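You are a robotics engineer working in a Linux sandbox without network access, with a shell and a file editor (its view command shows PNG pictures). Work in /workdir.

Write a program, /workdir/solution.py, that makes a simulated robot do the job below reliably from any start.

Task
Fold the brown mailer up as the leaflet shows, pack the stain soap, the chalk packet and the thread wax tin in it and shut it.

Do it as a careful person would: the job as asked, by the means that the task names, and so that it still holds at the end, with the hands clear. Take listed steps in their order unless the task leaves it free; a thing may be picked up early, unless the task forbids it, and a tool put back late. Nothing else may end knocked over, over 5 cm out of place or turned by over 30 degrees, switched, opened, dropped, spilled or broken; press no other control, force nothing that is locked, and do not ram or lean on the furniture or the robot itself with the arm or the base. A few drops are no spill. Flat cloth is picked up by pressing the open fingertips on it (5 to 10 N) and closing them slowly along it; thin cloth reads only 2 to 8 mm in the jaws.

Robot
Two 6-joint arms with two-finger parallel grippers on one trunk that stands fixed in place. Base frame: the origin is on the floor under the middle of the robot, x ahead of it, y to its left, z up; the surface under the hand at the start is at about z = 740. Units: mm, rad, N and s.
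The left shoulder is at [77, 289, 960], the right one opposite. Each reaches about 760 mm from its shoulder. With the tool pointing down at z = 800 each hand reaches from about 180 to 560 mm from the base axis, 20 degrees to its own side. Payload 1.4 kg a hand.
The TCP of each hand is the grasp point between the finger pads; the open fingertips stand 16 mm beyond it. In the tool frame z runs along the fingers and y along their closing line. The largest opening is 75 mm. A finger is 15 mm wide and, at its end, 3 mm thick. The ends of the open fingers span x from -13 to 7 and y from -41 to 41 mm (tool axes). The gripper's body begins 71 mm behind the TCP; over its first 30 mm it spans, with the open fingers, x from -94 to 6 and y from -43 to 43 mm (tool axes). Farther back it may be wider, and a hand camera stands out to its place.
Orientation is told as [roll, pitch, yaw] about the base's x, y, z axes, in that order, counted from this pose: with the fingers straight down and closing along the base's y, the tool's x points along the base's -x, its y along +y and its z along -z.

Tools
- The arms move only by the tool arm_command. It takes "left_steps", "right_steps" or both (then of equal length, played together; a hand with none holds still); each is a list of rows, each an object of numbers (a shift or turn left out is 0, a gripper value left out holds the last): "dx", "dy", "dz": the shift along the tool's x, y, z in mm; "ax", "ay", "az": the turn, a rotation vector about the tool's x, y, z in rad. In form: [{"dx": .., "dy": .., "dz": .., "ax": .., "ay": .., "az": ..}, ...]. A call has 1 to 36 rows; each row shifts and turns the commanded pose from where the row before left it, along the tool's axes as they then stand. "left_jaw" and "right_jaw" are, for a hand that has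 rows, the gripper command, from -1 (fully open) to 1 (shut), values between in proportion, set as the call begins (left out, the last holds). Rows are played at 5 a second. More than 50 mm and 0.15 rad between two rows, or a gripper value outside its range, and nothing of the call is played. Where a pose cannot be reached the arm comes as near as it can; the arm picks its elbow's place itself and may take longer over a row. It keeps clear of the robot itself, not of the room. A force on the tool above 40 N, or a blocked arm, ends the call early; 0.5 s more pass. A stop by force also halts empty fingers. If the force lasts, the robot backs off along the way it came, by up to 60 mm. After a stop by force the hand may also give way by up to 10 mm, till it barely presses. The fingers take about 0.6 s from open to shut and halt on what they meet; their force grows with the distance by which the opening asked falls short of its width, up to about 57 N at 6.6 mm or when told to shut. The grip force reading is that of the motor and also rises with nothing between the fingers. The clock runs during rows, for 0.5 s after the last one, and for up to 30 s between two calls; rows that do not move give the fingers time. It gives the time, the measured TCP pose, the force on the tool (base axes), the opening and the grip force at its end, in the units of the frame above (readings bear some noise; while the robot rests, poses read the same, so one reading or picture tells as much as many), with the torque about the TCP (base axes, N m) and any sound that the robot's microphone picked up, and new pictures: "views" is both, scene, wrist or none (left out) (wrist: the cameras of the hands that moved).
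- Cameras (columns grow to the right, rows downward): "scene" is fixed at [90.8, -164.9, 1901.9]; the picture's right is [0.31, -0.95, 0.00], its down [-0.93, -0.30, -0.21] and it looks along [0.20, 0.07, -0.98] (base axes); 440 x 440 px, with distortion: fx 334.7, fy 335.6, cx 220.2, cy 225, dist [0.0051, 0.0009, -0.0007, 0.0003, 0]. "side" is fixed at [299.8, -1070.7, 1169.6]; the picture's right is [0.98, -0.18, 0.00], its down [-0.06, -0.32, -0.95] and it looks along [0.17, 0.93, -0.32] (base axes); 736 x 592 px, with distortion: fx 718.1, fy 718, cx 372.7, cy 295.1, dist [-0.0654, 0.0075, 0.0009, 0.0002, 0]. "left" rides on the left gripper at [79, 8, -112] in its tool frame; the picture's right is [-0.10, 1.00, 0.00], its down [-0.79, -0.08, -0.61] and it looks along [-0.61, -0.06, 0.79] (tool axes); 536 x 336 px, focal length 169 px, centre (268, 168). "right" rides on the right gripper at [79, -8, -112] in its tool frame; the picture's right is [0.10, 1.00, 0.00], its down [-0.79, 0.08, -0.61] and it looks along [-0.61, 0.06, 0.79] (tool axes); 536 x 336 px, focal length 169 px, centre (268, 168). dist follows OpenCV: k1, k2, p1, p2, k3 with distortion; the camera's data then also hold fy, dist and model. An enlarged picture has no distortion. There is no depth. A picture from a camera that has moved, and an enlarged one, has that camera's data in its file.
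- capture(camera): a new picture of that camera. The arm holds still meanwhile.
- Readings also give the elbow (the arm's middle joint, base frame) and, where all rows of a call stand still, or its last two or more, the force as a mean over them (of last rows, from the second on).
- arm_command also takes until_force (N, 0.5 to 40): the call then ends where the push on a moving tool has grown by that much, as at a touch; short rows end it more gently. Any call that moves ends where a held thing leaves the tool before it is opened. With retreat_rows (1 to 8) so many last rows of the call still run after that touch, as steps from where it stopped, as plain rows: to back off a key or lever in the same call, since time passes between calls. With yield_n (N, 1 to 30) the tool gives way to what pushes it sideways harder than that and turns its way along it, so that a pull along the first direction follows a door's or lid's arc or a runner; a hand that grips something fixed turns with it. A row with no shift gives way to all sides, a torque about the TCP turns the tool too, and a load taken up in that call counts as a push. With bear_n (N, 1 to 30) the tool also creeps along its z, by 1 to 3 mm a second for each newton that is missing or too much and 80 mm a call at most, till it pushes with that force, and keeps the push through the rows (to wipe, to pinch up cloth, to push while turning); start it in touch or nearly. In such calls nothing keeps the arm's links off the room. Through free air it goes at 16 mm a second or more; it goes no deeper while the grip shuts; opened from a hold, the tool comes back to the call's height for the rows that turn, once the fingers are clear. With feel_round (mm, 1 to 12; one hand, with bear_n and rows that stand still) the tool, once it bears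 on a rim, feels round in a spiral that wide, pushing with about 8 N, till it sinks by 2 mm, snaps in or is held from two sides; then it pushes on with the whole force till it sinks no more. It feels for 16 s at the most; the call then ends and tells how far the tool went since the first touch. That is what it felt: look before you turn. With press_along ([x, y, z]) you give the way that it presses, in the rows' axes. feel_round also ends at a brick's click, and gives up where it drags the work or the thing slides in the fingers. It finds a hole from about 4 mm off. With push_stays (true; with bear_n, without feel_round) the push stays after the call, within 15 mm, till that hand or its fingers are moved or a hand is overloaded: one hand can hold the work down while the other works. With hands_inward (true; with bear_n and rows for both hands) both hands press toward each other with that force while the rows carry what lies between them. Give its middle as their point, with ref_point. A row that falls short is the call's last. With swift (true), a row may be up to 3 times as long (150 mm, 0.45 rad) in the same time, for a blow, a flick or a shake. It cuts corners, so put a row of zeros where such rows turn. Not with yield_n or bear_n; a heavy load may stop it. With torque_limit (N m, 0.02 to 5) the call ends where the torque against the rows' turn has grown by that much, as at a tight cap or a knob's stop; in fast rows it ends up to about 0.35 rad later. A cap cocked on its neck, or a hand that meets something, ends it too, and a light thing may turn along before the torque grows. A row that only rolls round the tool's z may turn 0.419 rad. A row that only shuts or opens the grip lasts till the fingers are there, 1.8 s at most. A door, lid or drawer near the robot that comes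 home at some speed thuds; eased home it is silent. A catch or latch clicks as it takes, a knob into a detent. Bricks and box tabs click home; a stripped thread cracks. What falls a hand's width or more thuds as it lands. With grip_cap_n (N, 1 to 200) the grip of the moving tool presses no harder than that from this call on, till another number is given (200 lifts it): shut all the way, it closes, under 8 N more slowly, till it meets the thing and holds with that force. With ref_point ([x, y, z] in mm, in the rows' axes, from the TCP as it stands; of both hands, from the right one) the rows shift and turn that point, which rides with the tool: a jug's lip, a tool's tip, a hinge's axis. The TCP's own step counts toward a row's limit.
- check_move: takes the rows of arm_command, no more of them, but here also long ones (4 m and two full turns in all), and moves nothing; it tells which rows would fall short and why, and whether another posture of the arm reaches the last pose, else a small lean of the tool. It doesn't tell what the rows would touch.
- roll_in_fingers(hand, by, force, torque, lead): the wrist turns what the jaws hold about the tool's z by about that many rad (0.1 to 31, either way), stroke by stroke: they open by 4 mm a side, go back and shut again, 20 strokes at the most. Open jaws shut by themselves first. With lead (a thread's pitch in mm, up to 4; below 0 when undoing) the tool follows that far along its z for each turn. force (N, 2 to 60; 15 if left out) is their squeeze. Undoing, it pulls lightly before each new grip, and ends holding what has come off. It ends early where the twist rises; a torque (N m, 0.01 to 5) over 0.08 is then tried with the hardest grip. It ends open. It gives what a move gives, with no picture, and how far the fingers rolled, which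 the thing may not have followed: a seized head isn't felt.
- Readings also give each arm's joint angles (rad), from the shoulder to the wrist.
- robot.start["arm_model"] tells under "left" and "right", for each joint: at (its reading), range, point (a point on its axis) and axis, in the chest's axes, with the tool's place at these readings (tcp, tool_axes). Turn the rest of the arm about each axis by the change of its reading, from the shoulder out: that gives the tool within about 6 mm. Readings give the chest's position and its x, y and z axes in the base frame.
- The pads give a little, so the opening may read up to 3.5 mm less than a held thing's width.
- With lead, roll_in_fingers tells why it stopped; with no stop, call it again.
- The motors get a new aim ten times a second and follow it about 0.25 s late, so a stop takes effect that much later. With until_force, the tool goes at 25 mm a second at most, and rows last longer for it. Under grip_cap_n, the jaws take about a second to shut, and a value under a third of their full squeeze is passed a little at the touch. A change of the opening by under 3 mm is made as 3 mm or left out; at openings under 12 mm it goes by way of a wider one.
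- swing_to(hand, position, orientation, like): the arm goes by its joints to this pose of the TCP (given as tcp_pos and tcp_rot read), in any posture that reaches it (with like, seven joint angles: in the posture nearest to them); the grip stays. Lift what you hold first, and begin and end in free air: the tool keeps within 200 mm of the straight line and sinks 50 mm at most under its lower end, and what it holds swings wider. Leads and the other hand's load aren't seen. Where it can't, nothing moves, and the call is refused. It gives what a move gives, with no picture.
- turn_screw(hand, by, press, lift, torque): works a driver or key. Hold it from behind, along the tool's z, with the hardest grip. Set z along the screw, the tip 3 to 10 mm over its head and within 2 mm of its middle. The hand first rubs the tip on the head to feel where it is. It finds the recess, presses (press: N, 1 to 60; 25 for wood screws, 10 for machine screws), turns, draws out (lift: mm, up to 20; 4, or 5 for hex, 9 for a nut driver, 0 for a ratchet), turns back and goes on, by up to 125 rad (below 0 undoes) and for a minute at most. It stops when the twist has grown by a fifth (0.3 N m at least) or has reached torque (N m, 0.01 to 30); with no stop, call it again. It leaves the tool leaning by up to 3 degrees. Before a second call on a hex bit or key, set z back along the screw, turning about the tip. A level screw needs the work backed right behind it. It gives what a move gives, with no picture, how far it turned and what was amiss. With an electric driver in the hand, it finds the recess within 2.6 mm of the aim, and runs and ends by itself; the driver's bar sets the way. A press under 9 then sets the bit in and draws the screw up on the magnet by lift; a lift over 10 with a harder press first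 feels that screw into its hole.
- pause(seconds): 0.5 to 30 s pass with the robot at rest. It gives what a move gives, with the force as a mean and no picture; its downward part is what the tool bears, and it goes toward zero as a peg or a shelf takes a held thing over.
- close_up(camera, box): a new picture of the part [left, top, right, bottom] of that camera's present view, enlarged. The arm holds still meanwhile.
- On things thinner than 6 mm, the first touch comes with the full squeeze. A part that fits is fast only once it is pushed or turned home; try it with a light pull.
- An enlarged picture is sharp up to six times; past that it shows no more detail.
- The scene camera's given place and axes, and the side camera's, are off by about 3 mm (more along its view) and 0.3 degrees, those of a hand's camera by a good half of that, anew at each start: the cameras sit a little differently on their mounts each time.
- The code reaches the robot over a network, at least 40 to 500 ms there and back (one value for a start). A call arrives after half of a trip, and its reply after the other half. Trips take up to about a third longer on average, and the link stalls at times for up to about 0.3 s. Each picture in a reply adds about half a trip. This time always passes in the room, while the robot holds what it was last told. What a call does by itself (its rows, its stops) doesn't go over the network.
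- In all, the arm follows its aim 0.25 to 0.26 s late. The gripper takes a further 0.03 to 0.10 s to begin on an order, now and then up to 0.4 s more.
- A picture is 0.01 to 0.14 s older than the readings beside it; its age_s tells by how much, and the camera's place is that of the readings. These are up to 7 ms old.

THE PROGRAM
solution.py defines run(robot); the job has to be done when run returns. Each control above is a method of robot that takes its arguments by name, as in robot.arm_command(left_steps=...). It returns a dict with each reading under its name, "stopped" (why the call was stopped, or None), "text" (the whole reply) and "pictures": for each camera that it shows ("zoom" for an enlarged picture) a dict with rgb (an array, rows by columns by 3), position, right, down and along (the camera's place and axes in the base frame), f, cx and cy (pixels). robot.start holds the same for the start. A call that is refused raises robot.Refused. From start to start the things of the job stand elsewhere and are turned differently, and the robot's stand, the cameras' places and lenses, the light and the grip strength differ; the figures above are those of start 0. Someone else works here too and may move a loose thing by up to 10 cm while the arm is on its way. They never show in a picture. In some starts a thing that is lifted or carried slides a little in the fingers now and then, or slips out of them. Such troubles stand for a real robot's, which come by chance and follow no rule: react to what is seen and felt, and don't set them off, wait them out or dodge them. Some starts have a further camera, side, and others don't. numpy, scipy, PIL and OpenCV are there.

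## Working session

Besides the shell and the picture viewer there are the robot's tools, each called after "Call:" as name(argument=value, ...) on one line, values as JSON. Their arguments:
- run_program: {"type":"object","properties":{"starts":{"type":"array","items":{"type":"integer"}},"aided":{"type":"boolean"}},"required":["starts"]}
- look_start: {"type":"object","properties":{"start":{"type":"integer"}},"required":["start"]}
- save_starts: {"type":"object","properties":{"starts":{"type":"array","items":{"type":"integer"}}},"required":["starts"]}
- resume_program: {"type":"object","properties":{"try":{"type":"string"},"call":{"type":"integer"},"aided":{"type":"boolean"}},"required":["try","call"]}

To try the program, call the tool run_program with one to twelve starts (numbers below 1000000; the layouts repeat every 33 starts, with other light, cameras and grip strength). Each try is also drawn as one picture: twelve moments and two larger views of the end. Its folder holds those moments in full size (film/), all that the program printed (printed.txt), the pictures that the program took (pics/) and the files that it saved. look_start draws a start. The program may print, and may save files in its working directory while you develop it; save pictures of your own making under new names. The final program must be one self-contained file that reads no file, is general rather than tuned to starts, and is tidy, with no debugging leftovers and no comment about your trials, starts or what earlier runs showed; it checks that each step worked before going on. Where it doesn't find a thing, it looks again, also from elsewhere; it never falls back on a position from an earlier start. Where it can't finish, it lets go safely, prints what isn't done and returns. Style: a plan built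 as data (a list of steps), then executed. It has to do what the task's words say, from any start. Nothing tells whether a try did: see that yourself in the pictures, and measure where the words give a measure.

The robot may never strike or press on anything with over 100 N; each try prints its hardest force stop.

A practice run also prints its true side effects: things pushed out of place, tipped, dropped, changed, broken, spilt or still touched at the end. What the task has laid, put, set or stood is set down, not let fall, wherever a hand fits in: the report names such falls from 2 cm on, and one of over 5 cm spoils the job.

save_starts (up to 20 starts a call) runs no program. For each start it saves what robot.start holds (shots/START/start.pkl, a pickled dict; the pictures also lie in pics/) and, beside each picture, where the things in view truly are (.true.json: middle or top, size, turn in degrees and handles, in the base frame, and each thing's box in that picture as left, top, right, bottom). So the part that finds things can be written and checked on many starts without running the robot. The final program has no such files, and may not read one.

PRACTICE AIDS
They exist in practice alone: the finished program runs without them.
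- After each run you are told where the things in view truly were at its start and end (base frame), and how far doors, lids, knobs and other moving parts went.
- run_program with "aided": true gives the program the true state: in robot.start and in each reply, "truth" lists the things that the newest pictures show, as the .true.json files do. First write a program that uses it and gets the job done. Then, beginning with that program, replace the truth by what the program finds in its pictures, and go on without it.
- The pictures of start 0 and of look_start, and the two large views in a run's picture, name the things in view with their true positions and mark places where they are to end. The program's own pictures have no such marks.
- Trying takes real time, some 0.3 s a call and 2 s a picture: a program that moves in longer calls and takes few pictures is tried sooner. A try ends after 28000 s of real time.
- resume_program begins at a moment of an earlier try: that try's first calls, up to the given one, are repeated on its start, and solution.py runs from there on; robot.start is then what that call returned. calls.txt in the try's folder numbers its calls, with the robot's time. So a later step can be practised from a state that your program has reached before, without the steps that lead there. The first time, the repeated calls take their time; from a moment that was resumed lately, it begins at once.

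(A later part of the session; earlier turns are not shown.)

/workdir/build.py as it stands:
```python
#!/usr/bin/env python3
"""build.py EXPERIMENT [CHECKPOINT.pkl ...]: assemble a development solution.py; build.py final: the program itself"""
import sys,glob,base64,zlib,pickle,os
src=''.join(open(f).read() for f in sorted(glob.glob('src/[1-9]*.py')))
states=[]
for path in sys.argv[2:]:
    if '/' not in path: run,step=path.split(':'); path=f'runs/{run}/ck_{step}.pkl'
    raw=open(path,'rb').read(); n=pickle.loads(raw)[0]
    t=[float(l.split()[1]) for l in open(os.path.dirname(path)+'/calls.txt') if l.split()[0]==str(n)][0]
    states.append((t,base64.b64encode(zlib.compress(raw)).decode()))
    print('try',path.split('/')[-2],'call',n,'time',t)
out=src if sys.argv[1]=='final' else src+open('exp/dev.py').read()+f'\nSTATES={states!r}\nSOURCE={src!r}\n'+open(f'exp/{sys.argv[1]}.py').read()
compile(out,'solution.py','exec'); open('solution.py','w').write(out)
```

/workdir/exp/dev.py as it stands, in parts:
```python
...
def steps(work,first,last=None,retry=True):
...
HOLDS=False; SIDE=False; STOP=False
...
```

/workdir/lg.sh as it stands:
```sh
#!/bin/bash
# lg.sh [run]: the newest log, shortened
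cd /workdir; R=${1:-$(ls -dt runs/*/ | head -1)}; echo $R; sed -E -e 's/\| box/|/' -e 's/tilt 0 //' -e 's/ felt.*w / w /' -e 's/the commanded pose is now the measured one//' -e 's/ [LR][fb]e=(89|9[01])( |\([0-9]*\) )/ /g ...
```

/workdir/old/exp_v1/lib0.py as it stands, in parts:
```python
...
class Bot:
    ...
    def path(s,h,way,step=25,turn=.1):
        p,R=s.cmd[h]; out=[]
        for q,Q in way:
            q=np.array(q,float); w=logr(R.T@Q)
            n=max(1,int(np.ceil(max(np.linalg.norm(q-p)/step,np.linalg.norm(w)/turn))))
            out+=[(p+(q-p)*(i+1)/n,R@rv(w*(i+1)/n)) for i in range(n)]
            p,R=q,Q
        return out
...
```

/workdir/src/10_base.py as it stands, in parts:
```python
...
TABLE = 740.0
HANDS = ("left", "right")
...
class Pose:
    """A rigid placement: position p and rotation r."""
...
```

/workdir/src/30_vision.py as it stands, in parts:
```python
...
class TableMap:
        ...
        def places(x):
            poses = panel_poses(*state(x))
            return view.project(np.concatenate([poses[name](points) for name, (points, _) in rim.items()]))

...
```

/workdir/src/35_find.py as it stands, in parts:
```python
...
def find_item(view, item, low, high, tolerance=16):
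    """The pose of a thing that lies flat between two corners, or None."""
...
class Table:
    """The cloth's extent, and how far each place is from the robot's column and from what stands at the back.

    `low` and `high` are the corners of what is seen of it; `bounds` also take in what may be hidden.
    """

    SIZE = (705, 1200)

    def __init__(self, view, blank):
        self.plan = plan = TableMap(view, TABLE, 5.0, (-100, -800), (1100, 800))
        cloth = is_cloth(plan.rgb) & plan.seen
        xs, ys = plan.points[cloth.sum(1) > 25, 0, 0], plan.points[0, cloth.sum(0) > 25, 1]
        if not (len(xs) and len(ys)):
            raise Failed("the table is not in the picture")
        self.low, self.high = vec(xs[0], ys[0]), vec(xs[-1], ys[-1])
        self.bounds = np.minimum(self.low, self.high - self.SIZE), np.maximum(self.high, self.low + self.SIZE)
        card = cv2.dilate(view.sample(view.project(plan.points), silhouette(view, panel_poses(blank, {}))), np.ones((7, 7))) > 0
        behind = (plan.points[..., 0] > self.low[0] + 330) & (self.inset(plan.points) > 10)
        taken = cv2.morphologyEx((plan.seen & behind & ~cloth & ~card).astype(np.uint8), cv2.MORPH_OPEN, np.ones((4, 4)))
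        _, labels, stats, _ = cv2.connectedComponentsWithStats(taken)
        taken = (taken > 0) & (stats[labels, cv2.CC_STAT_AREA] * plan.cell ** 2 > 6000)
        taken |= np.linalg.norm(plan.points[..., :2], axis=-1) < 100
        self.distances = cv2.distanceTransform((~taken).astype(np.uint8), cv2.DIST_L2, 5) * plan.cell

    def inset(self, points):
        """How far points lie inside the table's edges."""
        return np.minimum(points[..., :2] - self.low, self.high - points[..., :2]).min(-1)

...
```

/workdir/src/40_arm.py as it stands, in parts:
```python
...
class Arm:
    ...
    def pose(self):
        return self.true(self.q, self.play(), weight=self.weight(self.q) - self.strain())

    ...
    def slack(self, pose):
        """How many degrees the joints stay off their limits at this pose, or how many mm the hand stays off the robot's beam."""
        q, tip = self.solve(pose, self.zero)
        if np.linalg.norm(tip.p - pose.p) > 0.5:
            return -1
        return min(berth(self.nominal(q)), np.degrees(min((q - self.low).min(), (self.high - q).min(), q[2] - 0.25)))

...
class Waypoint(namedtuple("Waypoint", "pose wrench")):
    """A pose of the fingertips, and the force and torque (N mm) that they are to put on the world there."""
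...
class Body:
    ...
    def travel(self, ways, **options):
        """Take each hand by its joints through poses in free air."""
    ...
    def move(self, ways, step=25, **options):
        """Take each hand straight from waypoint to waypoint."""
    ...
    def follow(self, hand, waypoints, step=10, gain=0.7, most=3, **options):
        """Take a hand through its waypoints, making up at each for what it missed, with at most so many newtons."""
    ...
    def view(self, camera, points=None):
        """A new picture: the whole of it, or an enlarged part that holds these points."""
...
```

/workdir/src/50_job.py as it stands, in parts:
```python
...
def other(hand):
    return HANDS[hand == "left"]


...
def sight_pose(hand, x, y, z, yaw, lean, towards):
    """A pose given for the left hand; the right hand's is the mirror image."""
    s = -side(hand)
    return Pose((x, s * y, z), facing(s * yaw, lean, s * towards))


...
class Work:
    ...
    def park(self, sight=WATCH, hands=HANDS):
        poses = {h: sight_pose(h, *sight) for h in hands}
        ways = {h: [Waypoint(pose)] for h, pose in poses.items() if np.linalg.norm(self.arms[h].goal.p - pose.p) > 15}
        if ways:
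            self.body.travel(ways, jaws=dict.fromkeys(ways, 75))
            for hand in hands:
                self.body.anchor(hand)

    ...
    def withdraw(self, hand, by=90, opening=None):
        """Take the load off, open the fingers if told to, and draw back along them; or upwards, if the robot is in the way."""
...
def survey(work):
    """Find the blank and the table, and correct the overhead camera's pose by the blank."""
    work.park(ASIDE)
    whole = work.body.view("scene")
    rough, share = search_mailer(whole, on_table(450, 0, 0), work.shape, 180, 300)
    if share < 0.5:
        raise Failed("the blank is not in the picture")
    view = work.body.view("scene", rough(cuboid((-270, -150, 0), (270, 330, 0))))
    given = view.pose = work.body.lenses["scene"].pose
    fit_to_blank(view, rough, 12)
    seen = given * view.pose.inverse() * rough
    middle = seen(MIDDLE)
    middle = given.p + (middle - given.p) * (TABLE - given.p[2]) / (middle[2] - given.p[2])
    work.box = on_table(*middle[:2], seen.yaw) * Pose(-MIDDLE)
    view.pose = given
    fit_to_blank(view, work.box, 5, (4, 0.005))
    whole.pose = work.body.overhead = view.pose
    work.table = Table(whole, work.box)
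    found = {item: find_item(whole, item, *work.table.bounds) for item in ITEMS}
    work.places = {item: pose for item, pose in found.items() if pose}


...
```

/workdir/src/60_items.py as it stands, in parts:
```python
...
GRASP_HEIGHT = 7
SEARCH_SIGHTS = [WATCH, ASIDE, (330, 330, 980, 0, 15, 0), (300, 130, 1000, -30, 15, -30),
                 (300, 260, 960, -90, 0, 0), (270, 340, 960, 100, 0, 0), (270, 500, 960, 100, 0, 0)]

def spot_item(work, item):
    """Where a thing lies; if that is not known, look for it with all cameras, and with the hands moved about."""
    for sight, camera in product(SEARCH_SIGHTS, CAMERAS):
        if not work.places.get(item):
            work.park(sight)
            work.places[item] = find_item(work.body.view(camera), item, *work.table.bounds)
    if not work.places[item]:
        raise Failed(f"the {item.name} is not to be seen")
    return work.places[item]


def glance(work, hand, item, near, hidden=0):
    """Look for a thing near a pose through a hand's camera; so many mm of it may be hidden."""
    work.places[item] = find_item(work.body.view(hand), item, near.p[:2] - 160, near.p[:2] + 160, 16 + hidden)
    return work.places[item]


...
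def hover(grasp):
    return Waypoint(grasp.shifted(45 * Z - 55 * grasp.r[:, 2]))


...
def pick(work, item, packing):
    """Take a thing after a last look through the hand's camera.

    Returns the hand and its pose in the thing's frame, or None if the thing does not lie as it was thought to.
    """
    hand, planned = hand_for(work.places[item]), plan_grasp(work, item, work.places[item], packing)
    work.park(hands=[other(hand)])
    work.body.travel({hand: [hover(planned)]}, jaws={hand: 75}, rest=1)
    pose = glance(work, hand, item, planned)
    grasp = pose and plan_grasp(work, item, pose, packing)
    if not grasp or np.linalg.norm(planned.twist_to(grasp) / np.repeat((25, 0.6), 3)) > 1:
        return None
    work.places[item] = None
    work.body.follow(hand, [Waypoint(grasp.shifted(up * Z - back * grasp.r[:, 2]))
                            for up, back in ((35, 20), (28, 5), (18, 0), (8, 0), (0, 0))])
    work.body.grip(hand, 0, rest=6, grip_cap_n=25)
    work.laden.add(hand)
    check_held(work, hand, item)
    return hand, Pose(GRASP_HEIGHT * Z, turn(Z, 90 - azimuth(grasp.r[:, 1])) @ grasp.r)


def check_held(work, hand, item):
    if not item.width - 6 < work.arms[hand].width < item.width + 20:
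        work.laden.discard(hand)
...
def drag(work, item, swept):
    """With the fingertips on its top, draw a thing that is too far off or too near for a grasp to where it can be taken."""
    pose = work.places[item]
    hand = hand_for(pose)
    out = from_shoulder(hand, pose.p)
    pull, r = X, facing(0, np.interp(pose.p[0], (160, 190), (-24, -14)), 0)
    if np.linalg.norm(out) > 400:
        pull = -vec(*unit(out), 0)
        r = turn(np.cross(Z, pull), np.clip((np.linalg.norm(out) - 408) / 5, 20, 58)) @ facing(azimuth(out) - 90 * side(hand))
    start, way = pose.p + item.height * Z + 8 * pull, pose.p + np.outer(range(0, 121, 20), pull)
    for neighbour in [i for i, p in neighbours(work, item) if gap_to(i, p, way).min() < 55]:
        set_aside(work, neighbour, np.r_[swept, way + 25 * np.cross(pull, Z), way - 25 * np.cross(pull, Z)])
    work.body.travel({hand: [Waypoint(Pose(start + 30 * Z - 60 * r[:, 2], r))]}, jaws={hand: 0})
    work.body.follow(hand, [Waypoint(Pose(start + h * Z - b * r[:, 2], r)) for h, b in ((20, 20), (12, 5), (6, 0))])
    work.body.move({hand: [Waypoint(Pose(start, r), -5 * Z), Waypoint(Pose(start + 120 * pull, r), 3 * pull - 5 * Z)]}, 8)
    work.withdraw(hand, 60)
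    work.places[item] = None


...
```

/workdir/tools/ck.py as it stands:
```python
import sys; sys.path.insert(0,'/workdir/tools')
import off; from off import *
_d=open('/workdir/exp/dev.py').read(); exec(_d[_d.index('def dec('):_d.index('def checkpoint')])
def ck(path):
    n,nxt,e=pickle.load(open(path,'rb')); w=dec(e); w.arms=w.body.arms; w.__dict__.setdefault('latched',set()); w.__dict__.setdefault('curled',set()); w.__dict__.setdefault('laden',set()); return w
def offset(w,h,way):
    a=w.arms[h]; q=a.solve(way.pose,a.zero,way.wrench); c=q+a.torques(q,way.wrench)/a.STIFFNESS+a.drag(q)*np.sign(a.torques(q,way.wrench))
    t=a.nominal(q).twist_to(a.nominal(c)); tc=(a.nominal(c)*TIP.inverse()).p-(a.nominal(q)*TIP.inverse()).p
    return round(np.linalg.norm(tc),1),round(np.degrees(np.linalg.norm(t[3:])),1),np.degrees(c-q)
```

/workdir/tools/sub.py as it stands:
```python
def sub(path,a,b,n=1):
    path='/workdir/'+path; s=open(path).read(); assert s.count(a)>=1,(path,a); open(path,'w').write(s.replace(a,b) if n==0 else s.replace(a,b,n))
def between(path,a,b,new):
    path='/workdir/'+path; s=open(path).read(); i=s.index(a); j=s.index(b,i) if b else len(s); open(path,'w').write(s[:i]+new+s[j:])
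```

```bash
cd /workdir && python3 - <<'E'
import sys; sys.path.insert(0,'tools')
from sub import sub
sub('src/60_items.py','''(300, 130, 1000, -30, 15, -30),
                 (300, 260, 960, -90, 0, 0), (270, 340, 960, 100, 0, 0), (270, 500, 960, 100, 0, 0)]''','''(300, 130, 1000, -30, 15, -30), (300, 260, 960, -90, 0, 0),
                 (270, 340, 960, 100, 0, 0), (270, 500, 960, 100, 0, 0), (480, 380, 1000, 0, 25, 0)]''')
sub('src/60_items.py','find_item(work.body.view(camera), item, *work.table.bounds)','work.table.search(work.body.view(camera), item)')
sub('src/50_job.py','find_item(whole, item, *work.table.bounds)','work.table.search(whole, item)')
sub('src/35_find.py','''        self.bounds = np.minimum(self.low, self.high - self.SIZE), np.maximum(self.high, self.low + self.SIZE)
''','')
sub('src/35_find.py','''    """The cloth's extent, and how far each place is from the robot's column and from what stands at the back.

    `low` and `high` are the corners of what is seen of it; `bounds` also take in what may be hidden.
    """

    SIZE = (705, 1200)
''','''    """The cloth's extent as far as it is seen, and how far each place is from the robot's column and from what stands at the back."""

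    SIZE = (705, 1200)
''')
sub('src/35_find.py','''    def inset(self, points):''','''    def search(self, view, item):
        """Look for a thing wherever the table may reach and the camera sees it steeply enough."""
        foot, reach = view.pose.p[:2], 1.2 * (view.pose.p[2] - TABLE)
        low, high = np.minimum(self.low, self.high - self.SIZE), np.maximum(self.high, self.low + self.SIZE)
        return find_item(view, item, np.maximum(low, foot - reach), np.minimum(high, foot + reach))

    def inset(self, points):''')
sub('src/60_items.py','''    work.body.travel({hand: [Waypoint(Pose(start + 30 * Z - 60 * r[:, 2], r))]}, jaws={hand: 0})
    work.body.follow(hand, [Waypoint(Pose(start + h * Z - b * r[:, 2], r)) for h, b in ((20, 20), (12, 5), (6, 0))])
    work.body.move({hand: [Waypoint(Pose(start, r), -5 * Z), Waypoint(Pose(start + 120 * pull, r), 3 * pull - 5 * Z)]}, 8)
    work.withdraw(hand, 60)
    work.places[item] = None
''','''    work.places[item] = None
    work.park(hands=[other(hand)])
    work.body.travel({hand: [hover(Pose(start, r))]}, jaws={hand: 75}, rest=1)
    seen = glance(work, hand, item, pose)
    if seen and np.linalg.norm(seen.p - pose.p) < 25:
        start, work.places[item] = start + seen.p - pose.p, None
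        work.body.follow(hand, [Waypoint(Pose(start + up * Z - back * r[:, 2], r)) for up, back in ((20, 20), (12, 5), (6, 0))],
                         jaws={hand: 0})
        work.body.move({hand: [Waypoint(Pose(start, r), -5 * Z), Waypoint(Pose(start + 120 * pull, r), 3 * pull - 5 * Z)]}, 8)
        work.withdraw(hand, 60)
''')
E
python3 - <<'E'
import sys; sys.path.insert(0,'/workdir/tools')
from ck import *
w=ck('/workdir/runs/120_start34/ck_clear_table.pkl')
print([[round(w.arms[h].slack(sight_pose(h,*s))) for h in HANDS] for s in SEARCH_SIGHTS])
E
cat > exp/t1.py <<'E'
def experiment(work,nxt):
    global TRACE,STOP,HOLDS
    TRACE=lambda f,l,n: (2 if f=='drag' else 0)
    steps(work,nxt,'clear_table')
E
python3 build.py t1 120_start34:clear_table_1
```

```text
[[18, 20], [14, 14], [23, 23], [18, 18], [13, 13], [12, 12], [11, 12], [25, 25]]
try 120_start34 call 70 time 133.7
```

Call:
resume_program(try="120_start34", call=70, aided=true)

```text
start 34: the program ran to its end; ended at 271 s after 93 calls; force stops 0; side effects: none; picture: runs/121_start34/film.png
truly, at the start (base frame, mm): brown mailer middle [360.0, -90.0, 741.0], turned 161.0 degrees; stain soap middle [240.0, 327.0, 749.0], turned -109.0 degrees; brown mailer inside top [359.0, -94.0, 743.0], turned 161.0 degrees; chalk packet middle [497.0, 311.0, 748.0], turned 46.0 degrees; thread wax tin middle [214.0, -458.0, 748.0], turned 87.0 degrees; brown mailer back wall middle [329.0, -181.0, 741.0], turned to -0.0 degrees (shut 90.0, open 0.0); brown mailer lid middle [299.0, -270.0, 741.0], turned to -0.0 degrees (shut 90.0, open 0.0); brown mailer left back ear middle [450.0, -221.0, 741.0], turned to 0.0 degrees (shut 90.0, open 0.0); brown mailer left lid wing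 middle [410.0, -309.0, 741.0], turned to 0.0 degrees (shut 90.0, open 0.0); brown mailer right back ear middle [209.0, -138.0, 741.0], turned to 0.0 degrees (shut 90.0, open 0.0); brown mailer right lid wing middle [187.0, -233.0, 741.0], turned to 0.0 degrees (shut 90.0, open 0.0); brown mailer right front ear middle [270.0, 41.0, 741.0], turned to -0.0 degrees (shut 90.0, open 0.0); brown mailer tuck flap middle [270.0, -356.0, 741.0], turned to -0.0 degrees (shut 90.0, open 0.0); brown mailer left outer wall middle [491.0, -134.0, 741.0], turned to 0.0 degrees (shut 90.0, open 0.0); brown mailer front wall middle [391.0, 1.0, 741.0], turned to 0.0 degrees (shut 90.0, open 0.0); brown mailer right outer wall middle [230.0, -45.0, 741.0], turned to 0.0 degrees (shut 90.0, open 0.0)
truly, at the end (base frame, mm): brown mailer middle [362.0, -82.0, 741.0], turned 163.0 degrees; stain soap middle [379.0, 443.0, 749.0], turned -156.0 degrees; brown mailer inside top [361.0, -86.0, 743.0], turned 163.0 degrees; chalk packet middle [503.0, 431.0, 748.0], turned 16.0 degrees; thread wax tin middle [354.0, -492.0, 748.0], turned 94.0 degrees; brown mailer lid middle [307.0, -264.0, 742.0], turned to 0.0 degrees (shut 90.0, open 0.0); brown mailer right lid wing middle [195.0, -231.0, 742.0], turned to 0.0 degrees (shut 90.0, open 0.0); brown mailer back wall middle [335.0, -174.0, 741.0], turned to 0.0 degrees (shut 90.0, open 0.0); brown mailer tuck flap middle [281.0, -351.0, 742.0], turned to -0.0 degrees (shut 90.0, open 0.0); brown mailer right back ear middle [213.0, -136.0, 742.0], turned to 0.0 degrees (shut 90.0, open 0.0); brown mailer left lid wing middle [420.0, -299.0, 742.0], turned to 0.0 degrees (shut 90.0, open 0.0); brown mailer left back ear middle [457.0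, -209.0, 742.0], turned to 0.1 degrees (shut 90.0, open 0.0); brown mailer right front ear middle [267.0, 46.0, 742.0], turned to 0.0 degrees (shut 90.0, open 0.0); brown mailer right outer wall middle [230.0, -42.0, 742.0], turned to 0.1 degrees (shut 90.0, open 0.0); brown mailer right wall top middle [194.0, -31.0, 742.0], turned to 0.0 degrees (shut 90.0, open 0.0); brown mailer left outer wall middle [494.0, -122.0, 742.0], turned to 0.0 degrees (shut 90.0, open 0.0)
truly, parts that move: brown mailer back wall turns from 90 (shut) to 0 (open) degrees: -0 at the start, -0 to -0 on the way, 0 at the end; brown mailer lid turns from 90 (shut) to 0 (open) degrees: -0 at the start, -0 to -0 on the way, 0 at the end; brown mailer left back ear turns from 90 (shut) to 0 (open) degrees: 0 at the start, 0 to 0.1 on the way, 0.1 at the end; brown mailer left lid wing turns from 90 (shut) to 0 (open) degrees: 0 at the start, 0 to 0 on the way, 0 at the end; brown mailer right back ear turns from 90 (shut) to 0 (open) degrees: 0 at the start, 0 to 0 on the way, 0 at the end; brown mailer right lid wing turns from 90 (shut) to 0 (open) degrees: 0 at the start, 0 to 0 on the way, 0 at the end; brown mailer right front ear turns from 90 (shut) to 0 (open) degrees: -0 at the start, -0 to -0 on the way, 0 at the end; brown mailer tuck flap turns from 90 (shut) to 0 (open) degrees: -0 at the start, -0 to -0 on the way, -0 at the end
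```

```bash
cd /workdir && TIPS=/zzz/d N=70 ./lg.sh runs/121_start34; ls runs/121_start34 | tr '\n' ' '
```

```text
runs/121_start34
[74] clear_table:  | 360 -90 161 err -6.2 -5.1 0.0
    [75] scene thread wax tin: None true 185 -411 748 y98 t0
    [76] left thread wax tin: None true 185 -411 748 y98 t0
    [77] right thread wax tin: None true 185 -411 748 y98 t0
    [81] scene thread wax tin: None true 185 -411 748 y98 t0
    [82] left thread wax tin: None true 185 -411 748 y98 t0
    [83] right thread wax tin: None true 185 -411 748 y98 t0
    [87] scene thread wax tin: None true 185 -411 748 y98 t0
    [88] left thread wax tin: None true 185 -411 748 y98 t0
    [89] right thread wax tin: None true 185 -411 748 y98 t0
    [93] scene thread wax tin: None true 185 -411 748 y98 t0
    [94] left thread wax tin: None true 185 -411 748 y98 t0
    [95] right thread wax tin: None true 185 -411 748 y98 t0
    [99] scene thread wax tin: None true 185 -411 748 y98 t0
    [100] left thread wax tin: None true 185 -411 748 y98 t0
    [101] right thread wax tin: None true 185 -411 748 y98 t0
    [105] scene thread wax tin: None true 185 -411 748 y98 t0
    [106] left thread wax tin: None true 185 -411 748 y98 t0
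    [107] right thread wax tin: 179 -413 90 true 185 -411 748 y98 t0
    110 drag:1328 r tip [ 40.6 348.8 113.9] miss [ 2.  -0.6 -0.6] read [ 0.2  1.6 -1.7] w 74.9
[111] drag1328:  | 360 -90 161 err -6.2 -5.1 0.0
    [112] right thread wax tin: 177 -416 90 true 185 -411 748 y98 t0
    113 drag:1332 r tip [ 54.2 355.   57.8] miss [ 4.8 -1.8  1.7] read [-0.4  0.8 -0.7] w 34.9
[114] drag1332:  | 360 -90 161 err -6.2 -5.1 0.0
    115 drag:1332 r tip [ 54.6 357.8  34.1] miss [ 0.9 -0.5  0.3] read [ 0.7  0.4 -1.6] w 0.0
[116] drag1332:  | 360 -90 161 err -6.2 -5.1 0.0
    117 drag:1332 r tip [ 53.8 357.9  23. ] miss [-1.4 -0.9  0. ] read [-0.3  1.1 -1.9] w 0.0
[118] drag1332:  | 360 -90 161 err -6.2 -5.1 0.0
    119 drag:1334 r tip [-66.  326.9  19.6] miss [-7.6  7.1  2.6] read [-5.6 -2.  -8.9] w 0.0
[120] drag1334:  | 362 -82 163 err -8.2 -13.1 -2.0
    [125] scene thread wax tin: 290 -423 5 true 308 -419 748 y101 t0
    [127] right thread wax tin: 301 -423 180 true 308 -419 748 y101 t0
    [141] right thread wax tin: 346 -497 76 true 354 -492 748 y94 t0
    [145] left chalk packet: 490 305 45 true 497 311 748 y46 t0
    [159] left chalk packet: 499 424 16 true 503 431 748 y16 t0
[163] clear_table:  | 362 -82 163 err -6.1 -5.2 0.1
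END calls 163
calls.txt ck_clear_table.pkl ck_slide_blank.pkl film film.png log.txt look_0074.pkl look_0076.pkl look_0077.pkl look_0082.pkl look_0083.pkl look_0088.pkl look_0089.pkl look_0094.pkl look_0095.pkl look_0100.pkl look_0101.pkl look_0106.pkl look_0107.pkl look_0112.pkl look_0127.pkl look_0141.pkl look_0145.pkl look_0159.pkl look_0163.pkl pics printed.txt s000_clear_table.jpg s001_drag1328.jpg s002_drag1332.jpg s003_drag1332.jpg s004_drag1332.jpg s005_drag1334.jpg s006_clear_table.jpg solution.py 
```

```bash
cd /workdir && python3 build.py all && cp -r src old/src_122
```

```text
(no output)
```

Call:
run_program(starts=[7,50,34,38,42,47,48,49,51,52,67,76], aided=true)

```text
start 7: the program ran to its end; ended at 1299 s after 732 calls; force stops 0; side effects: none; picture: runs/122_start7/film.png
truly, at the start (base frame, mm): brown mailer middle [486.0, 77.0, 741.0], turned -136.0 degrees; stain soap middle [474.0, 332.0, 749.0], turned 1.0 degrees; brown mailer inside top [489.0, 74.0, 743.0], turned -136.0 degrees; chalk packet middle [742.0, 310.0, 748.0], turned 130.0 degrees; thread wax tin middle [441.0, -304.0, 748.0], turned -101.0 degrees; brown mailer right inner wall middle [332.0, -71.0, 741.0], turned to 0.0 degrees (shut 90.0, open 0.0); brown mailer right wall top middle [359.0, -45.0, 741.0], turned to 0.0 degrees (shut 90.0, open 0.0); brown mailer right front ear middle [329.0, 57.0, 741.0], turned to -0.0 degrees (shut 90.0, open 0.0); brown mailer right outer wall middle [387.0, -19.0, 741.0], turned to 0.0 degrees (shut 90.0, open 0.0); brown mailer front wall middle [420.0, 146.0, 741.0], turned to 0.0 degrees (shut 90.0, open 0.0); brown mailer right back ear middle [460.0, -80.0, 741.0], turned to 0.0 degrees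 (shut 90.0, open 0.0); brown mailer left front ear middle [513.0, 233.0, 741.0], turned to -0.0 degrees (shut 90.0, open 0.0); brown mailer right lid wing middle [533.0, -143.0, 741.0], turned to 0.0 degrees (shut 90.0, open 0.0); brown mailer back wall middle [553.0, 7.0, 741.0], turned to -0.0 degrees (shut 90.0, open 0.0); brown mailer left outer wall middle [586.0, 172.0, 741.0], turned to 0.0 degrees (shut 90.0, open 0.0); brown mailer left wall top middle [614.0, 198.0, 741.0], turned to 0.0 degrees (shut 90.0, open 0.0)
truly, at the end (base frame, mm): brown mailer middle [375.0, 10.0, 741.0], turned -91.0 degrees; stain soap middle [378.0, 67.0, 752.0], turned -2.0 degrees; brown mailer inside top [379.0, 10.0, 743.0], turned -91.0 degrees; chalk packet middle [351.0, 9.0, 751.0], turned 179.0 degrees; thread wax tin middle [403.0, -47.0, 751.0], turned -99.0 degrees; brown mailer left wall top middle [376.0, 110.0, 811.0], turned to 89.9 degrees (shut 90.0, open 0.0); brown mailer right wall top middle [373.0, -90.0, 811.0], turned to 90.1 degrees (shut 90.0, open 0.0); brown mailer left front ear middle [342.0, 110.0, 775.0], turned to 89.8 degrees (shut 90.0, open 0.0); brown mailer right front ear middle [338.0, -90.0, 775.0], turned to 89.5 degrees (shut 90.0, open 0.0); brown mailer left outer wall middle [376.0, 113.0, 776.0], turned to 89.6 degrees (shut 90.0, open 0.0); brown mailer left lid wing middle [377.0, 102.0, 782.0], turned to 89.8 degrees (shut 90.0, open 0.0); brown mailer left inner wall middle [376.0, 106.0, 777.0], turned to 89.5 degrees (shut 90.0, open 0.0); brown mailer right outer wall middle [373.0, -94.0, 776.0], turned to 89.6 degrees (shut 90.0, open 0.0); brown mailer right lid wing middle [374.0, -82.0, 782.0], turned to 89.6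 degrees (shut 90.0, open 0.0); brown mailer right inner wall middle [373.0, -86.0, 777.0], turned to 89.3 degrees (shut 90.0, open 0.0); brown mailer left back ear middle [410.0, 109.0, 774.0], turned to 89.9 degrees (shut 90.0, open 0.0)
truly, parts that move: brown mailer right inner wall turns from 90 (shut) to 0 (open) degrees: 0 at the start, -0.1 to 116.7 on the way, 89.3 at the end; brown mailer right wall top turns from 90 (shut) to 0 (open) degrees: 0 at the start, -0.5 to 92.2 on the way, 90.1 at the end; brown mailer right front ear turns from 90 (shut) to 0 (open) degrees: -0 at the start, -14.5 to 154.9 on the way, 89.5 at the end; brown mailer right outer wall turns from 90 (shut) to 0 (open) degrees: 0 at the start, -0.1 to 90.8 on the way, 89.6 at the end; brown mailer front wall turns from 90 (shut) to 0 (open) degrees: 0 at the start, -0.1 to 142 on the way, 89.4 at the end; brown mailer right back ear turns from 90 (shut) to 0 (open) degrees: 0 at the start, -22 to 151.8 on the way, 89.6 at the end; brown mailer left front ear turns from 90 (shut) to 0 (open) degrees: -0 at the start, -14.5 to 157.7 on the way, 89.8 at the end; brown mailer right lid wing turns from 90 (shut) to 0 (open) degrees: 0 at the start, 0 to 167.9 on the way, 89.6 at the end
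Trouble at 'fold the left ears in': the left front ear stands at 76 degrees.

start 50: the program ran to its end; ended at 1211 s after 697 calls; force stops 0; side effects: none; picture: runs/122_start50/film.png
truly, at the start (base frame, mm): brown mailer middle [551.0, 210.0, 741.0], turned 65.0 degrees; stain soap middle [641.0, 537.0, 749.0], turned -88.0 degrees; brown mailer inside top [547.0, 211.0, 743.0], turned 65.0 degrees; chalk packet middle [556.0, 517.0, 748.0], turned 42.0 degrees; thread wax tin middle [687.0, -256.0, 748.0], turned 53.0 degrees; brown mailer left lid wing middle [328.0, 182.0, 741.0], turned to 0.0 degrees (shut 90.0, open 0.0); brown mailer left inner wall middle [462.0, 16.0, 741.0], turned to 0.0 degrees (shut 90.0, open 0.0); brown mailer left back ear middle [412.0, 133.0, 741.0], turned to 0.0 degrees (shut 90.0, open 0.0); brown mailer left wall top middle [478.0, 50.0, 741.0], turned to 0.0 degrees (shut 90.0, open 0.0); brown mailer left outer wall middle [493.0, 84.0, 741.0], turned to 0.0 degrees (shut 90.0, open 0.0); brown mailer tuck flap middle [295.0, 327.0, 741.0], turned to -0.0 degrees (shut 90.0, open 0.0); brown mailer right lid wing middle [427.0, 397.0, 741.0], turned to 0.0 degrees (shut 90.0, open 0.0); brown mailer lid middle [378.0, 289.0, 741.0], turned to -0.0 degrees (shut 90.0, open 0.0); brown mailer back wall middle [464.0, 250.0, 741.0], turned to -0.0 degrees (shut 90.0, open 0.0); brown mailer left front ear middle [584.0, 54.0, 741.0], turned to -0.0 degrees (shut 90.0, open 0.0); brown mailer right back ear middle [518.0, 365.0, 741.0], turned to 0.0 degrees (shut 90.0, open 0.0)
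truly, at the end (base frame, mm): brown mailer middle [401.0, -3.0, 741.0], turned -86.0 degrees; stain soap middle [403.0, 54.0, 752.0], turned -179.0 degrees; brown mailer inside top [405.0, -3.0, 743.0], turned -86.0 degrees; chalk packet middle [377.0, -3.0, 751.0], turned 3.0 degrees; thread wax tin middle [433.0, -55.0, 751.0], turned 62.0 degrees; brown mailer left wall top middle [394.0, 97.0, 810.0], turned to 91.5 degrees (shut 90.0, open 0.0); brown mailer right wall top middle [407.0, -103.0, 811.0], turned to 89.1 degrees (shut 90.0, open 0.0); brown mailer left front ear middle [360.0, 94.0, 775.0], turned to 89.5 degrees (shut 90.0, open 0.0); brown mailer right front ear middle [373.0, -105.0, 775.0], turned to 89.5 degrees (shut 90.0, open 0.0); brown mailer left outer wall middle [394.0, 100.0, 776.0], turned to 89.6 degrees (shut 90.0, open 0.0); brown mailer left lid wing middle [396.0, 87.0, 782.0], turned to 92.8 degrees (shut 90.0, open 0.0); brown mailer left inner wall middle [394.0, 93.0, 776.0], turned to 87.9 degrees (shut 90.0, open 0.0); brown mailer right outer wall middle [407.0, -107.0, 776.0], turned to 89.6 degrees (shut 90.0, open 0.0); brown mailer right lid wing middle [408.0, -95.0, 782.0], turned to 90.1 degrees (shut 90.0, open 0.0); brown mailer right inner wall middle [407.0, -99.0, 777.0], turned to 90.3 degrees (shut 90.0, open 0.0); brown mailer left back ear middle [427.0, 99.0, 774.0], turned to 89.6 degrees (shut 90.0, open 0.0)
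truly, parts that move: brown mailer left lid wing turns from 90 (shut) to 0 (open) degrees: 0 at the start, 0 to 169.2 on the way, 92.8 at the end; brown mailer left inner wall turns from 90 (shut) to 0 (open) degrees: 0 at the start, 0 to 108.2 on the way, 87.9 at the end; brown mailer left back ear turns from 90 (shut) to 0 (open) degrees: 0 at the start, -23 to 151 on the way, 89.6 at the end; brown mailer left wall top turns from 90 (shut) to 0 (open) degrees: 0 at the start, -0.3 to 98.3 on the way, 91.5 at the end; brown mailer left outer wall turns from 90 (shut) to 0 (open) degrees: 0 at the start, -0.1 to 90.4 on the way, 89.6 at the end; brown mailer tuck flap turns from 90 (shut) to 0 (open) degrees: -0 at the start, -0.9 to 116.7 on the way, 88.4 at the end; brown mailer right lid wing turns from 90 (shut) to 0 (open) degrees: 0 at the start, 0 to 169 on the way, 90.1 at the end; brown mailer lid turns from 90 (shut) to 0 (open) degrees: -0 at the start, -11.9 to 91.3 on the way, 91.3 at the end
Trouble at 'pack the thread wax tin': the thread wax tin is not between the fingers.

start 34: the program ran to its end; ended at 1251 s after 641 calls; force stops 0; side effects: none; picture: runs/122_start34/film.png
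truly, at the start (base frame, mm): brown mailer middle [360.0, -90.0, 741.0], turned 161.0 degrees; stain soap middle [240.0, 327.0, 749.0], turned -109.0 degrees; brown mailer inside top [359.0, -94.0, 743.0], turned 161.0 degrees; chalk packet middle [497.0, 311.0, 748.0], turned 46.0 degrees; thread wax tin middle [214.0, -458.0, 748.0], turned 87.0 degrees; brown mailer back wall middle [329.0, -181.0, 741.0], turned to -0.0 degrees (shut 90.0, open 0.0); brown mailer lid middle [299.0, -270.0, 741.0], turned to -0.0 degrees (shut 90.0, open 0.0); brown mailer left back ear middle [450.0, -221.0, 741.0], turned to 0.0 degrees (shut 90.0, open 0.0); brown mailer left lid wing middle [410.0, -309.0, 741.0], turned to 0.0 degrees (shut 90.0, open 0.0); brown mailer right back ear middle [209.0, -138.0, 741.0], turned to 0.0 degrees (shut 90.0, open 0.0); brown mailer right lid wing middle [187.0, -233.0, 741.0], turned to 0.0 degrees (shut 90.0, open 0.0); brown mailer right front ear middle [270.0, 41.0, 741.0], turned to -0.0 degrees (shut 90.0, open 0.0); brown mailer tuck flap middle [270.0, -356.0, 741.0], turned to -0.0 degrees (shut 90.0, open 0.0); brown mailer left outer wall middle [491.0, -134.0, 741.0], turned to 0.0 degrees (shut 90.0, open 0.0); brown mailer front wall middle [391.0, 1.0, 741.0], turned to 0.0 degrees (shut 90.0, open 0.0); brown mailer right outer wall middle [230.0, -45.0, 741.0], turned to 0.0 degrees (shut 90.0, open 0.0)
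truly, at the end (base frame, mm): brown mailer middle [389.0, 5.0, 741.0], turned -90.0 degrees; stain soap middle [392.0, 61.0, 752.0], turned 178.0 degrees; brown mailer inside top [393.0, 5.0, 743.0], turned -90.0 degrees; chalk packet middle [371.0, 3.0, 751.0], turned -1.0 degrees; thread wax tin middle [420.0, -47.0, 751.0], turned -164.0 degrees
truly, parts that move: brown mailer back wall turns from 90 (shut) to 0 (open) degrees: -0 at the start, -0.1 to 145.5 on the way, 89.4 at the end; brown mailer lid turns from 90 (shut) to 0 (open) degrees: -0 at the start, -0 to 2.3 on the way, 0.1 at the end; brown mailer left back ear turns from 90 (shut) to 0 (open) degrees: 0 at the start, -21.8 to 156.7 on the way, 89.5 at the end; brown mailer left lid wing turns from 90 (shut) to 0 (open) degrees: 0 at the start, 0 to 0.6 on the way, 0.2 at the end; brown mailer right back ear turns from 90 (shut) to 0 (open) degrees: 0 at the start, -21.8 to 153.4 on the way, 89.5 at the end; brown mailer right lid wing turns from 90 (shut) to 0 (open) degrees: 0 at the start, 0 to 0.8 on the way, 0.5 at the end; brown mailer right front ear turns from 90 (shut) to 0 (open) degrees: -0 at the start, -18.6 to 155.2 on the way, 89.5 at the end; brown mailer tuck flap turns from 90 (shut) to 0 (open) degrees: -0 at the start, -0 to 0.6 on the way, 0.3 at the end
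Trouble at 'pack the thread wax tin': the mailer is not to be seen.
Trouble at 'pack the thread wax tin': the mailer is not to be seen.
Trouble at 'pack the thread wax tin': the mailer is not to be seen.
Trouble at 'pack the thread wax tin': the mailer is not to be seen.
Trouble at 'pack the thread wax tin': the mailer is not to be seen.
Trouble at 'pack the thread wax tin': the mailer is not to be seen.

start 38: the program ran to its end; ended at 1282 s after 685 calls; force stops 0; side effects: none; picture: runs/122_start38/film.png
truly, at the start (base frame, mm): brown mailer middle [363.0, 83.0, 741.0], turned -95.0 degrees; stain soap middle [247.0, 310.0, 749.0], turned 161.0 degrees; brown mailer inside top [367.0, 83.0, 743.0], turned -95.0 degrees; chalk packet middle [417.0, 389.0, 748.0], turned -141.0 degrees; thread wax tin middle [329.0, -319.0, 748.0], turned -90.0 degrees; brown mailer right front ear middle [257.0, -35.0, 741.0], turned to -0.0 degrees (shut 90.0, open 0.0); brown mailer right outer wall middle [350.0, -54.0, 741.0], turned to 0.0 degrees (shut 90.0, open 0.0); brown mailer right wall top middle [346.0, -92.0, 741.0], turned to 0.0 degrees (shut 90.0, open 0.0); brown mailer left inner wall middle [382.0, 295.0, 741.0], turned to 0.0 degrees (shut 90.0, open 0.0); brown mailer left front ear middle [280.0, 219.0, 741.0], turned to -0.0 degrees (shut 90.0, open 0.0); brown mailer left wall top middle [379.0, 258.0, 741.0], turned to 0.0 degrees (shut 90.0, open 0.0); brown mailer right inner wall middle [343.0, -129.0, 741.0], turned to 0.0 degrees (shut 90.0, open 0.0); brown mailer left outer wall middle [375.0, 221.0, 741.0], turned to 0.0 degrees (shut 90.0, open 0.0); brown mailer front wall middle [267.0, 92.0, 741.0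], turned to 0.0 degrees (shut 90.0, open 0.0); brown mailer right back ear middle [445.0, -53.0, 741.0], turned to 0.0 degrees (shut 90.0, open 0.0); brown mailer left back ear middle [469.0, 201.0, 741.0], turned to 0.0 degrees (shut 90.0, open 0.0)
truly, at the end (base frame, mm): brown mailer middle [368.0, 6.0, 741.0], turned -92.0 degrees; stain soap middle [373.0, 62.0, 752.0], turned 177.0 degrees; brown mailer inside top [372.0, 5.0, 743.0], turned -92.0 degrees; chalk packet middle [350.0, 5.0, 751.0], turned 178.0 degrees; thread wax tin middle [399.0, -51.0, 751.0], turned -89.0 degrees; brown mailer left wall top middle [372.0, 106.0, 811.0], turned to 90.0 degrees (shut 90.0, open 0.0); brown mailer right wall top middle [364.0, -94.0, 810.0], turned to 92.4 degrees (shut 90.0, open 0.0); brown mailer left front ear middle [338.0, 107.0, 775.0], turned to 89.5 degrees (shut 90.0, open 0.0); brown mailer left outer wall middle [372.0, 109.0, 776.0], turned to 89.6 degrees (shut 90.0, open 0.0); brown mailer left lid wing middle [373.0, 97.0, 782.0], turned to 91.1 degrees (shut 90.0, open 0.0); brown mailer left inner wall middle [372.0, 102.0, 777.0], turned to 89.4 degrees (shut 90.0, open 0.0); brown mailer right front ear middle [329.0, -93.0, 775.0], turned to 89.5 degrees (shut 90.0, open 0.0); brown mailer right outer wall middle [363.0, -98.0, 776.0], turned to 89.6 degrees (shut 90.0, open 0.0); brown mailer right lid wing middle [365.0, -87.0, 782.0], turned to 89.4 degrees (shut 90.0, open 0.0); brown mailer right inner wall middle [364.0, -91.0, 776.0], turned to 87.0 degrees (shut 90.0, open 0.0); brown mailer left back ear middle [405.0, 104.0, 774.0], turned to 89.6 degrees (shut 90.0, open 0.0)
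truly, parts that move: brown mailer right front ear turns from 90 (shut) to 0 (open) degrees: -0 at the start, -14.9 to 149.5 on the way, 89.5 at the end; brown mailer right outer wall turns from 90 (shut) to 0 (open) degrees: 0 at the start, -0.1 to 90.4 on the way, 89.6 at the end; brown mailer right wall top turns from 90 (shut) to 0 (open) degrees: 0 at the start, -0.5 to 94.1 on the way, 92.4 at the end; brown mailer left inner wall turns from 90 (shut) to 0 (open) degrees: 0 at the start, -0.1 to 110 on the way, 89.4 at the end; brown mailer left front ear turns from 90 (shut) to 0 (open) degrees: -0 at the start, -14.9 to 149.1 on the way, 89.5 at the end; brown mailer left wall top turns from 90 (shut) to 0 (open) degrees: 0 at the start, 0 to 98.1 on the way, 90 at the end; brown mailer right inner wall turns from 90 (shut) to 0 (open) degrees: 0 at the start, 0 to 109.7 on the way, 87 at the end; brown mailer left outer wall turns from 90 (shut) to 0 (open) degrees: 0 at the start, -0.1 to 90.4 on the way, 89.6 at the end

start 42: the program ran to its end; ended at 1421 s after 735 calls; force stops 0; side effects: none; picture: runs/122_start42/film.png
truly, at the start (base frame, mm): brown mailer middle [463.0, -65.0, 741.0], turned 36.0 degrees; stain soap middle [492.0, 253.0, 749.0], turned 1.0 degrees; brown mailer inside top [460.0, -62.0, 743.0], turned 36.0 degrees; chalk packet middle [386.0, 314.0, 748.0], turned -15.0 degrees; thread wax tin middle [598.0, -419.0, 748.0], turned 142.0 degrees; brown mailer left outer wall middle [351.0, -146.0, 741.0], turned to 0.0 degrees (shut 90.0, open 0.0); brown mailer left wall top middle [321.0, -169.0, 741.0], turned to 0.0 degrees (shut 90.0, open 0.0); brown mailer left inner wall middle [290.0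, -190.0, 741.0], turned to 0.0 degrees (shut 90.0, open 0.0); brown mailer left front ear middle [415.0, -217.0, 741.0], turned to -0.0 degrees (shut 90.0, open 0.0); brown mailer lid middle [351.0, 89.0, 741.0], turned to -0.0 degrees (shut 90.0, open 0.0); brown mailer left back ear middle [304.0, -64.0, 741.0], turned to 0.0 degrees (shut 90.0, open 0.0); brown mailer tuck flap middle [297.0, 162.0, 741.0], turned to -0.0 degrees (shut 90.0, open 0.0); brown mailer left lid wing middle [255.0, 20.0, 741.0], turned to 0.0 degrees (shut 90.0, open 0.0); brown mailer front wall middle [519.0, -143.0, 741.0], turned to 0.0 degrees (shut 90.0, open 0.0); brown mailer back wall middle [406.0, 13.0, 741.0], turned to -0.0 degrees (shut 90.0, open 0.0); brown mailer right lid wing middle [446.0, 159.0, 741.0], turned to 0.0 degrees (shut 90.0, open 0.0)
truly, at the end (base frame, mm): brown mailer middle [391.0, -4.0, 741.0], turned -90.0 degrees; stain soap middle [393.0, 52.0, 752.0], turned -1.0 degrees; brown mailer inside top [395.0, -4.0, 743.0], turned -90.0 degrees; chalk packet middle [372.0, -6.0, 751.0], turned 0.0 degrees; thread wax tin middle [421.0, -58.0, 751.0], turned 147.0 degrees; brown mailer left wall top middle [390.0, 97.0, 811.0], turned to 90.4 degrees (shut 90.0, open 0.0); brown mailer right wall top middle [391.0, -104.0, 811.0], turned to 86.9 degrees (shut 90.0, open 0.0); brown mailer left front ear middle [356.0, 96.0, 775.0], turned to 89.5 degrees (shut 90.0, open 0.0); brown mailer right front ear middle [357.0, -104.0, 775.0], turned to 89.5 degrees (shut 90.0, open 0.0); brown mailer left outer wall middle [390.0, 100.0, 776.0], turned to 89.6 degrees (shut 90.0, open 0.0); brown mailer right outer wall middle [391.0, -107.0, 776.0],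 turned to 89.6 degrees (shut 90.0, open 0.0); brown mailer left lid wing middle [391.0, 88.0, 782.0], turned to 91.0 degrees (shut 90.0, open 0.0); brown mailer right lid wing middle [392.0, -95.0, 782.0], turned to 90.5 degrees (shut 90.0, open 0.0); brown mailer left inner wall middle [390.0, 93.0, 776.0], turned to 89.0 degrees (shut 90.0, open 0.0); brown mailer right inner wall middle [391.0, -100.0, 777.0], turned to 92.5 degrees (shut 90.0, open 0.0); brown mailer left back ear middle [424.0, 97.0, 774.0], turned to 89.6 degrees (shut 90.0, open 0.0)
truly, parts that move: brown mailer left outer wall turns from 90 (shut) to 0 (open) degrees: 0 at the start, -0.1 to 90.4 on the way, 89.6 at the end; brown mailer left wall top turns from 90 (shut) to 0 (open) degrees: 0 at the start, 0 to 98.6 on the way, 90.4 at the end; brown mailer left inner wall turns from 90 (shut) to 0 (open) degrees: 0 at the start, -0.1 to 109.9 on the way, 89 at the end; brown mailer left front ear turns from 90 (shut) to 0 (open) degrees: -0 at the start, -14.2 to 153.6 on the way, 89.5 at the end; brown mailer lid turns from 90 (shut) to 0 (open) degrees: -0 at the start, -10.2 to 91.3 on the way, 91.2 at the end; brown mailer left back ear turns from 90 (shut) to 0 (open) degrees: 0 at the start, -21.4 to 164.1 on the way, 89.6 at the end; brown mailer tuck flap turns from 90 (shut) to 0 (open) degrees: -0 at the start, -1.5 to 123.3 on the way, 88.4 at the end; brown mailer left lid wing turns from 90 (shut) to 0 (open) degrees: 0 at the start, 0 to 169.5 on the way, 91 at the end
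Trouble at 'fold the left ears in': the left front ear stands at 74 degrees.
Trouble at 'pack the thread wax tin': the thread wax tin is not between the fingers.

start 47: the program ran to its end; ended at 1359 s after 753 calls; force stops 1, the hardest at 40 N; side effects: none; picture: runs/122_start47/film.png
truly, at the start (base frame, mm): brown mailer middle [464.0, -52.0, 741.0], turned 4.0 degrees; stain soap middle [251.0, 278.0, 749.0], turned -108.0 degrees; brown mailer inside top [464.0, -48.0, 743.0], turned 4.0 degrees; chalk packet middle [346.0, 364.0, 748.0], turned -63.0 degrees; thread wax tin middle [315.0, -324.0, 748.0], turned 17.0 degrees; brown mailer left front ear middle [343.0, -154.0, 741.0], turned to -0.0 degrees (shut 90.0, open 0.0); brown mailer left outer wall middle [326.0, -60.0, 741.0], turned to 0.0 degrees (shut 90.0, open 0.0); brown mailer left wall top middle [288.0, -63.0, 741.0], turned to 0.0 degrees (shut 90.0, open 0.0); brown mailer left lid wing middle [334.0, 131.0, 741.0], turned to 0.0 degrees (shut 90.0, open 0.0); brown mailer left inner wall middle [251.0, -65.0, 741.0], turned to 0.0 degrees (shut 90.0, open 0.0); brown mailer tuck flap middle [446.0, 229.0, 741.0], turned to -0.0 degrees (shut 90.0, open 0.0); brown mailer lid middle [452.0, 138.0, 741.0], turned to -0.0 degrees (shut 90.0, open 0.0); brown mailer left back ear middle [331.0, 35.0, 741.0], turned to 0.0 degrees (shut 90.0, open 0.0); brown mailer front wall middle [470.0, -147.0, 741.0], turned to 0.0 degrees (shut 90.0, open 0.0); brown mailer back wall middle [458.0, 44.0, 741.0], turned to -0.0 degrees (shut 90.0, open 0.0); brown mailer right lid wing middle [570.0, 146.0, 741.0], turned to 0.0 degrees (shut 90.0, open 0.0)
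truly, at the end (base frame, mm): brown mailer middle [379.0, -2.0, 741.0], turned -90.0 degrees; stain soap middle [387.0, 55.0, 752.0], turned 177.0 degrees; brown mailer inside top [383.0, -2.0, 743.0], turned -90.0 degrees; chalk packet middle [362.0, -4.0, 751.0], turned -90.0 degrees; thread wax tin middle [409.0, -58.0, 751.0], turned 78.0 degrees; brown mailer left wall top middle [379.0, 98.0, 811.0], turned to 90.1 degrees (shut 90.0, open 0.0); brown mailer right wall top middle [379.0, -102.0, 811.0], turned to 90.0 degrees (shut 90.0, open 0.0); brown mailer left front ear middle [345.0, 98.0, 775.0], turned to 89.5 degrees (shut 90.0, open 0.0); brown mailer right front ear middle [345.0, -102.0, 775.0], turned to 89.5 degrees (shut 90.0, open 0.0); brown mailer left outer wall middle [379.0, 102.0, 776.0], turned to 89.6 degrees (shut 90.0, open 0.0); brown mailer left lid wing middle [380.0, 90.0, 782.0], turned to 90.4 degrees (shut 90.0, open 0.0); brown mailer left inner wall middle [379.0, 95.0, 777.0], turned to 89.3 degrees (shut 90.0, open 0.0); brown mailer right outer wall middle [379.0, -105.0, 776.0], turned to 89.6 degrees (shut 90.0, open 0.0); brown mailer right lid wing middle [380.0, -93.0, 782.0], turned to 91.0 degrees (shut 90.0, open 0.0); brown mailer right inner wall middle [379.0, -98.0, 777.0], turned to 89.4 degrees (shut 90.0, open 0.0); brown mailer left back ear middle [412.0, 98.0, 774.0], turned to 89.6 degrees (shut 90.0, open 0.0)
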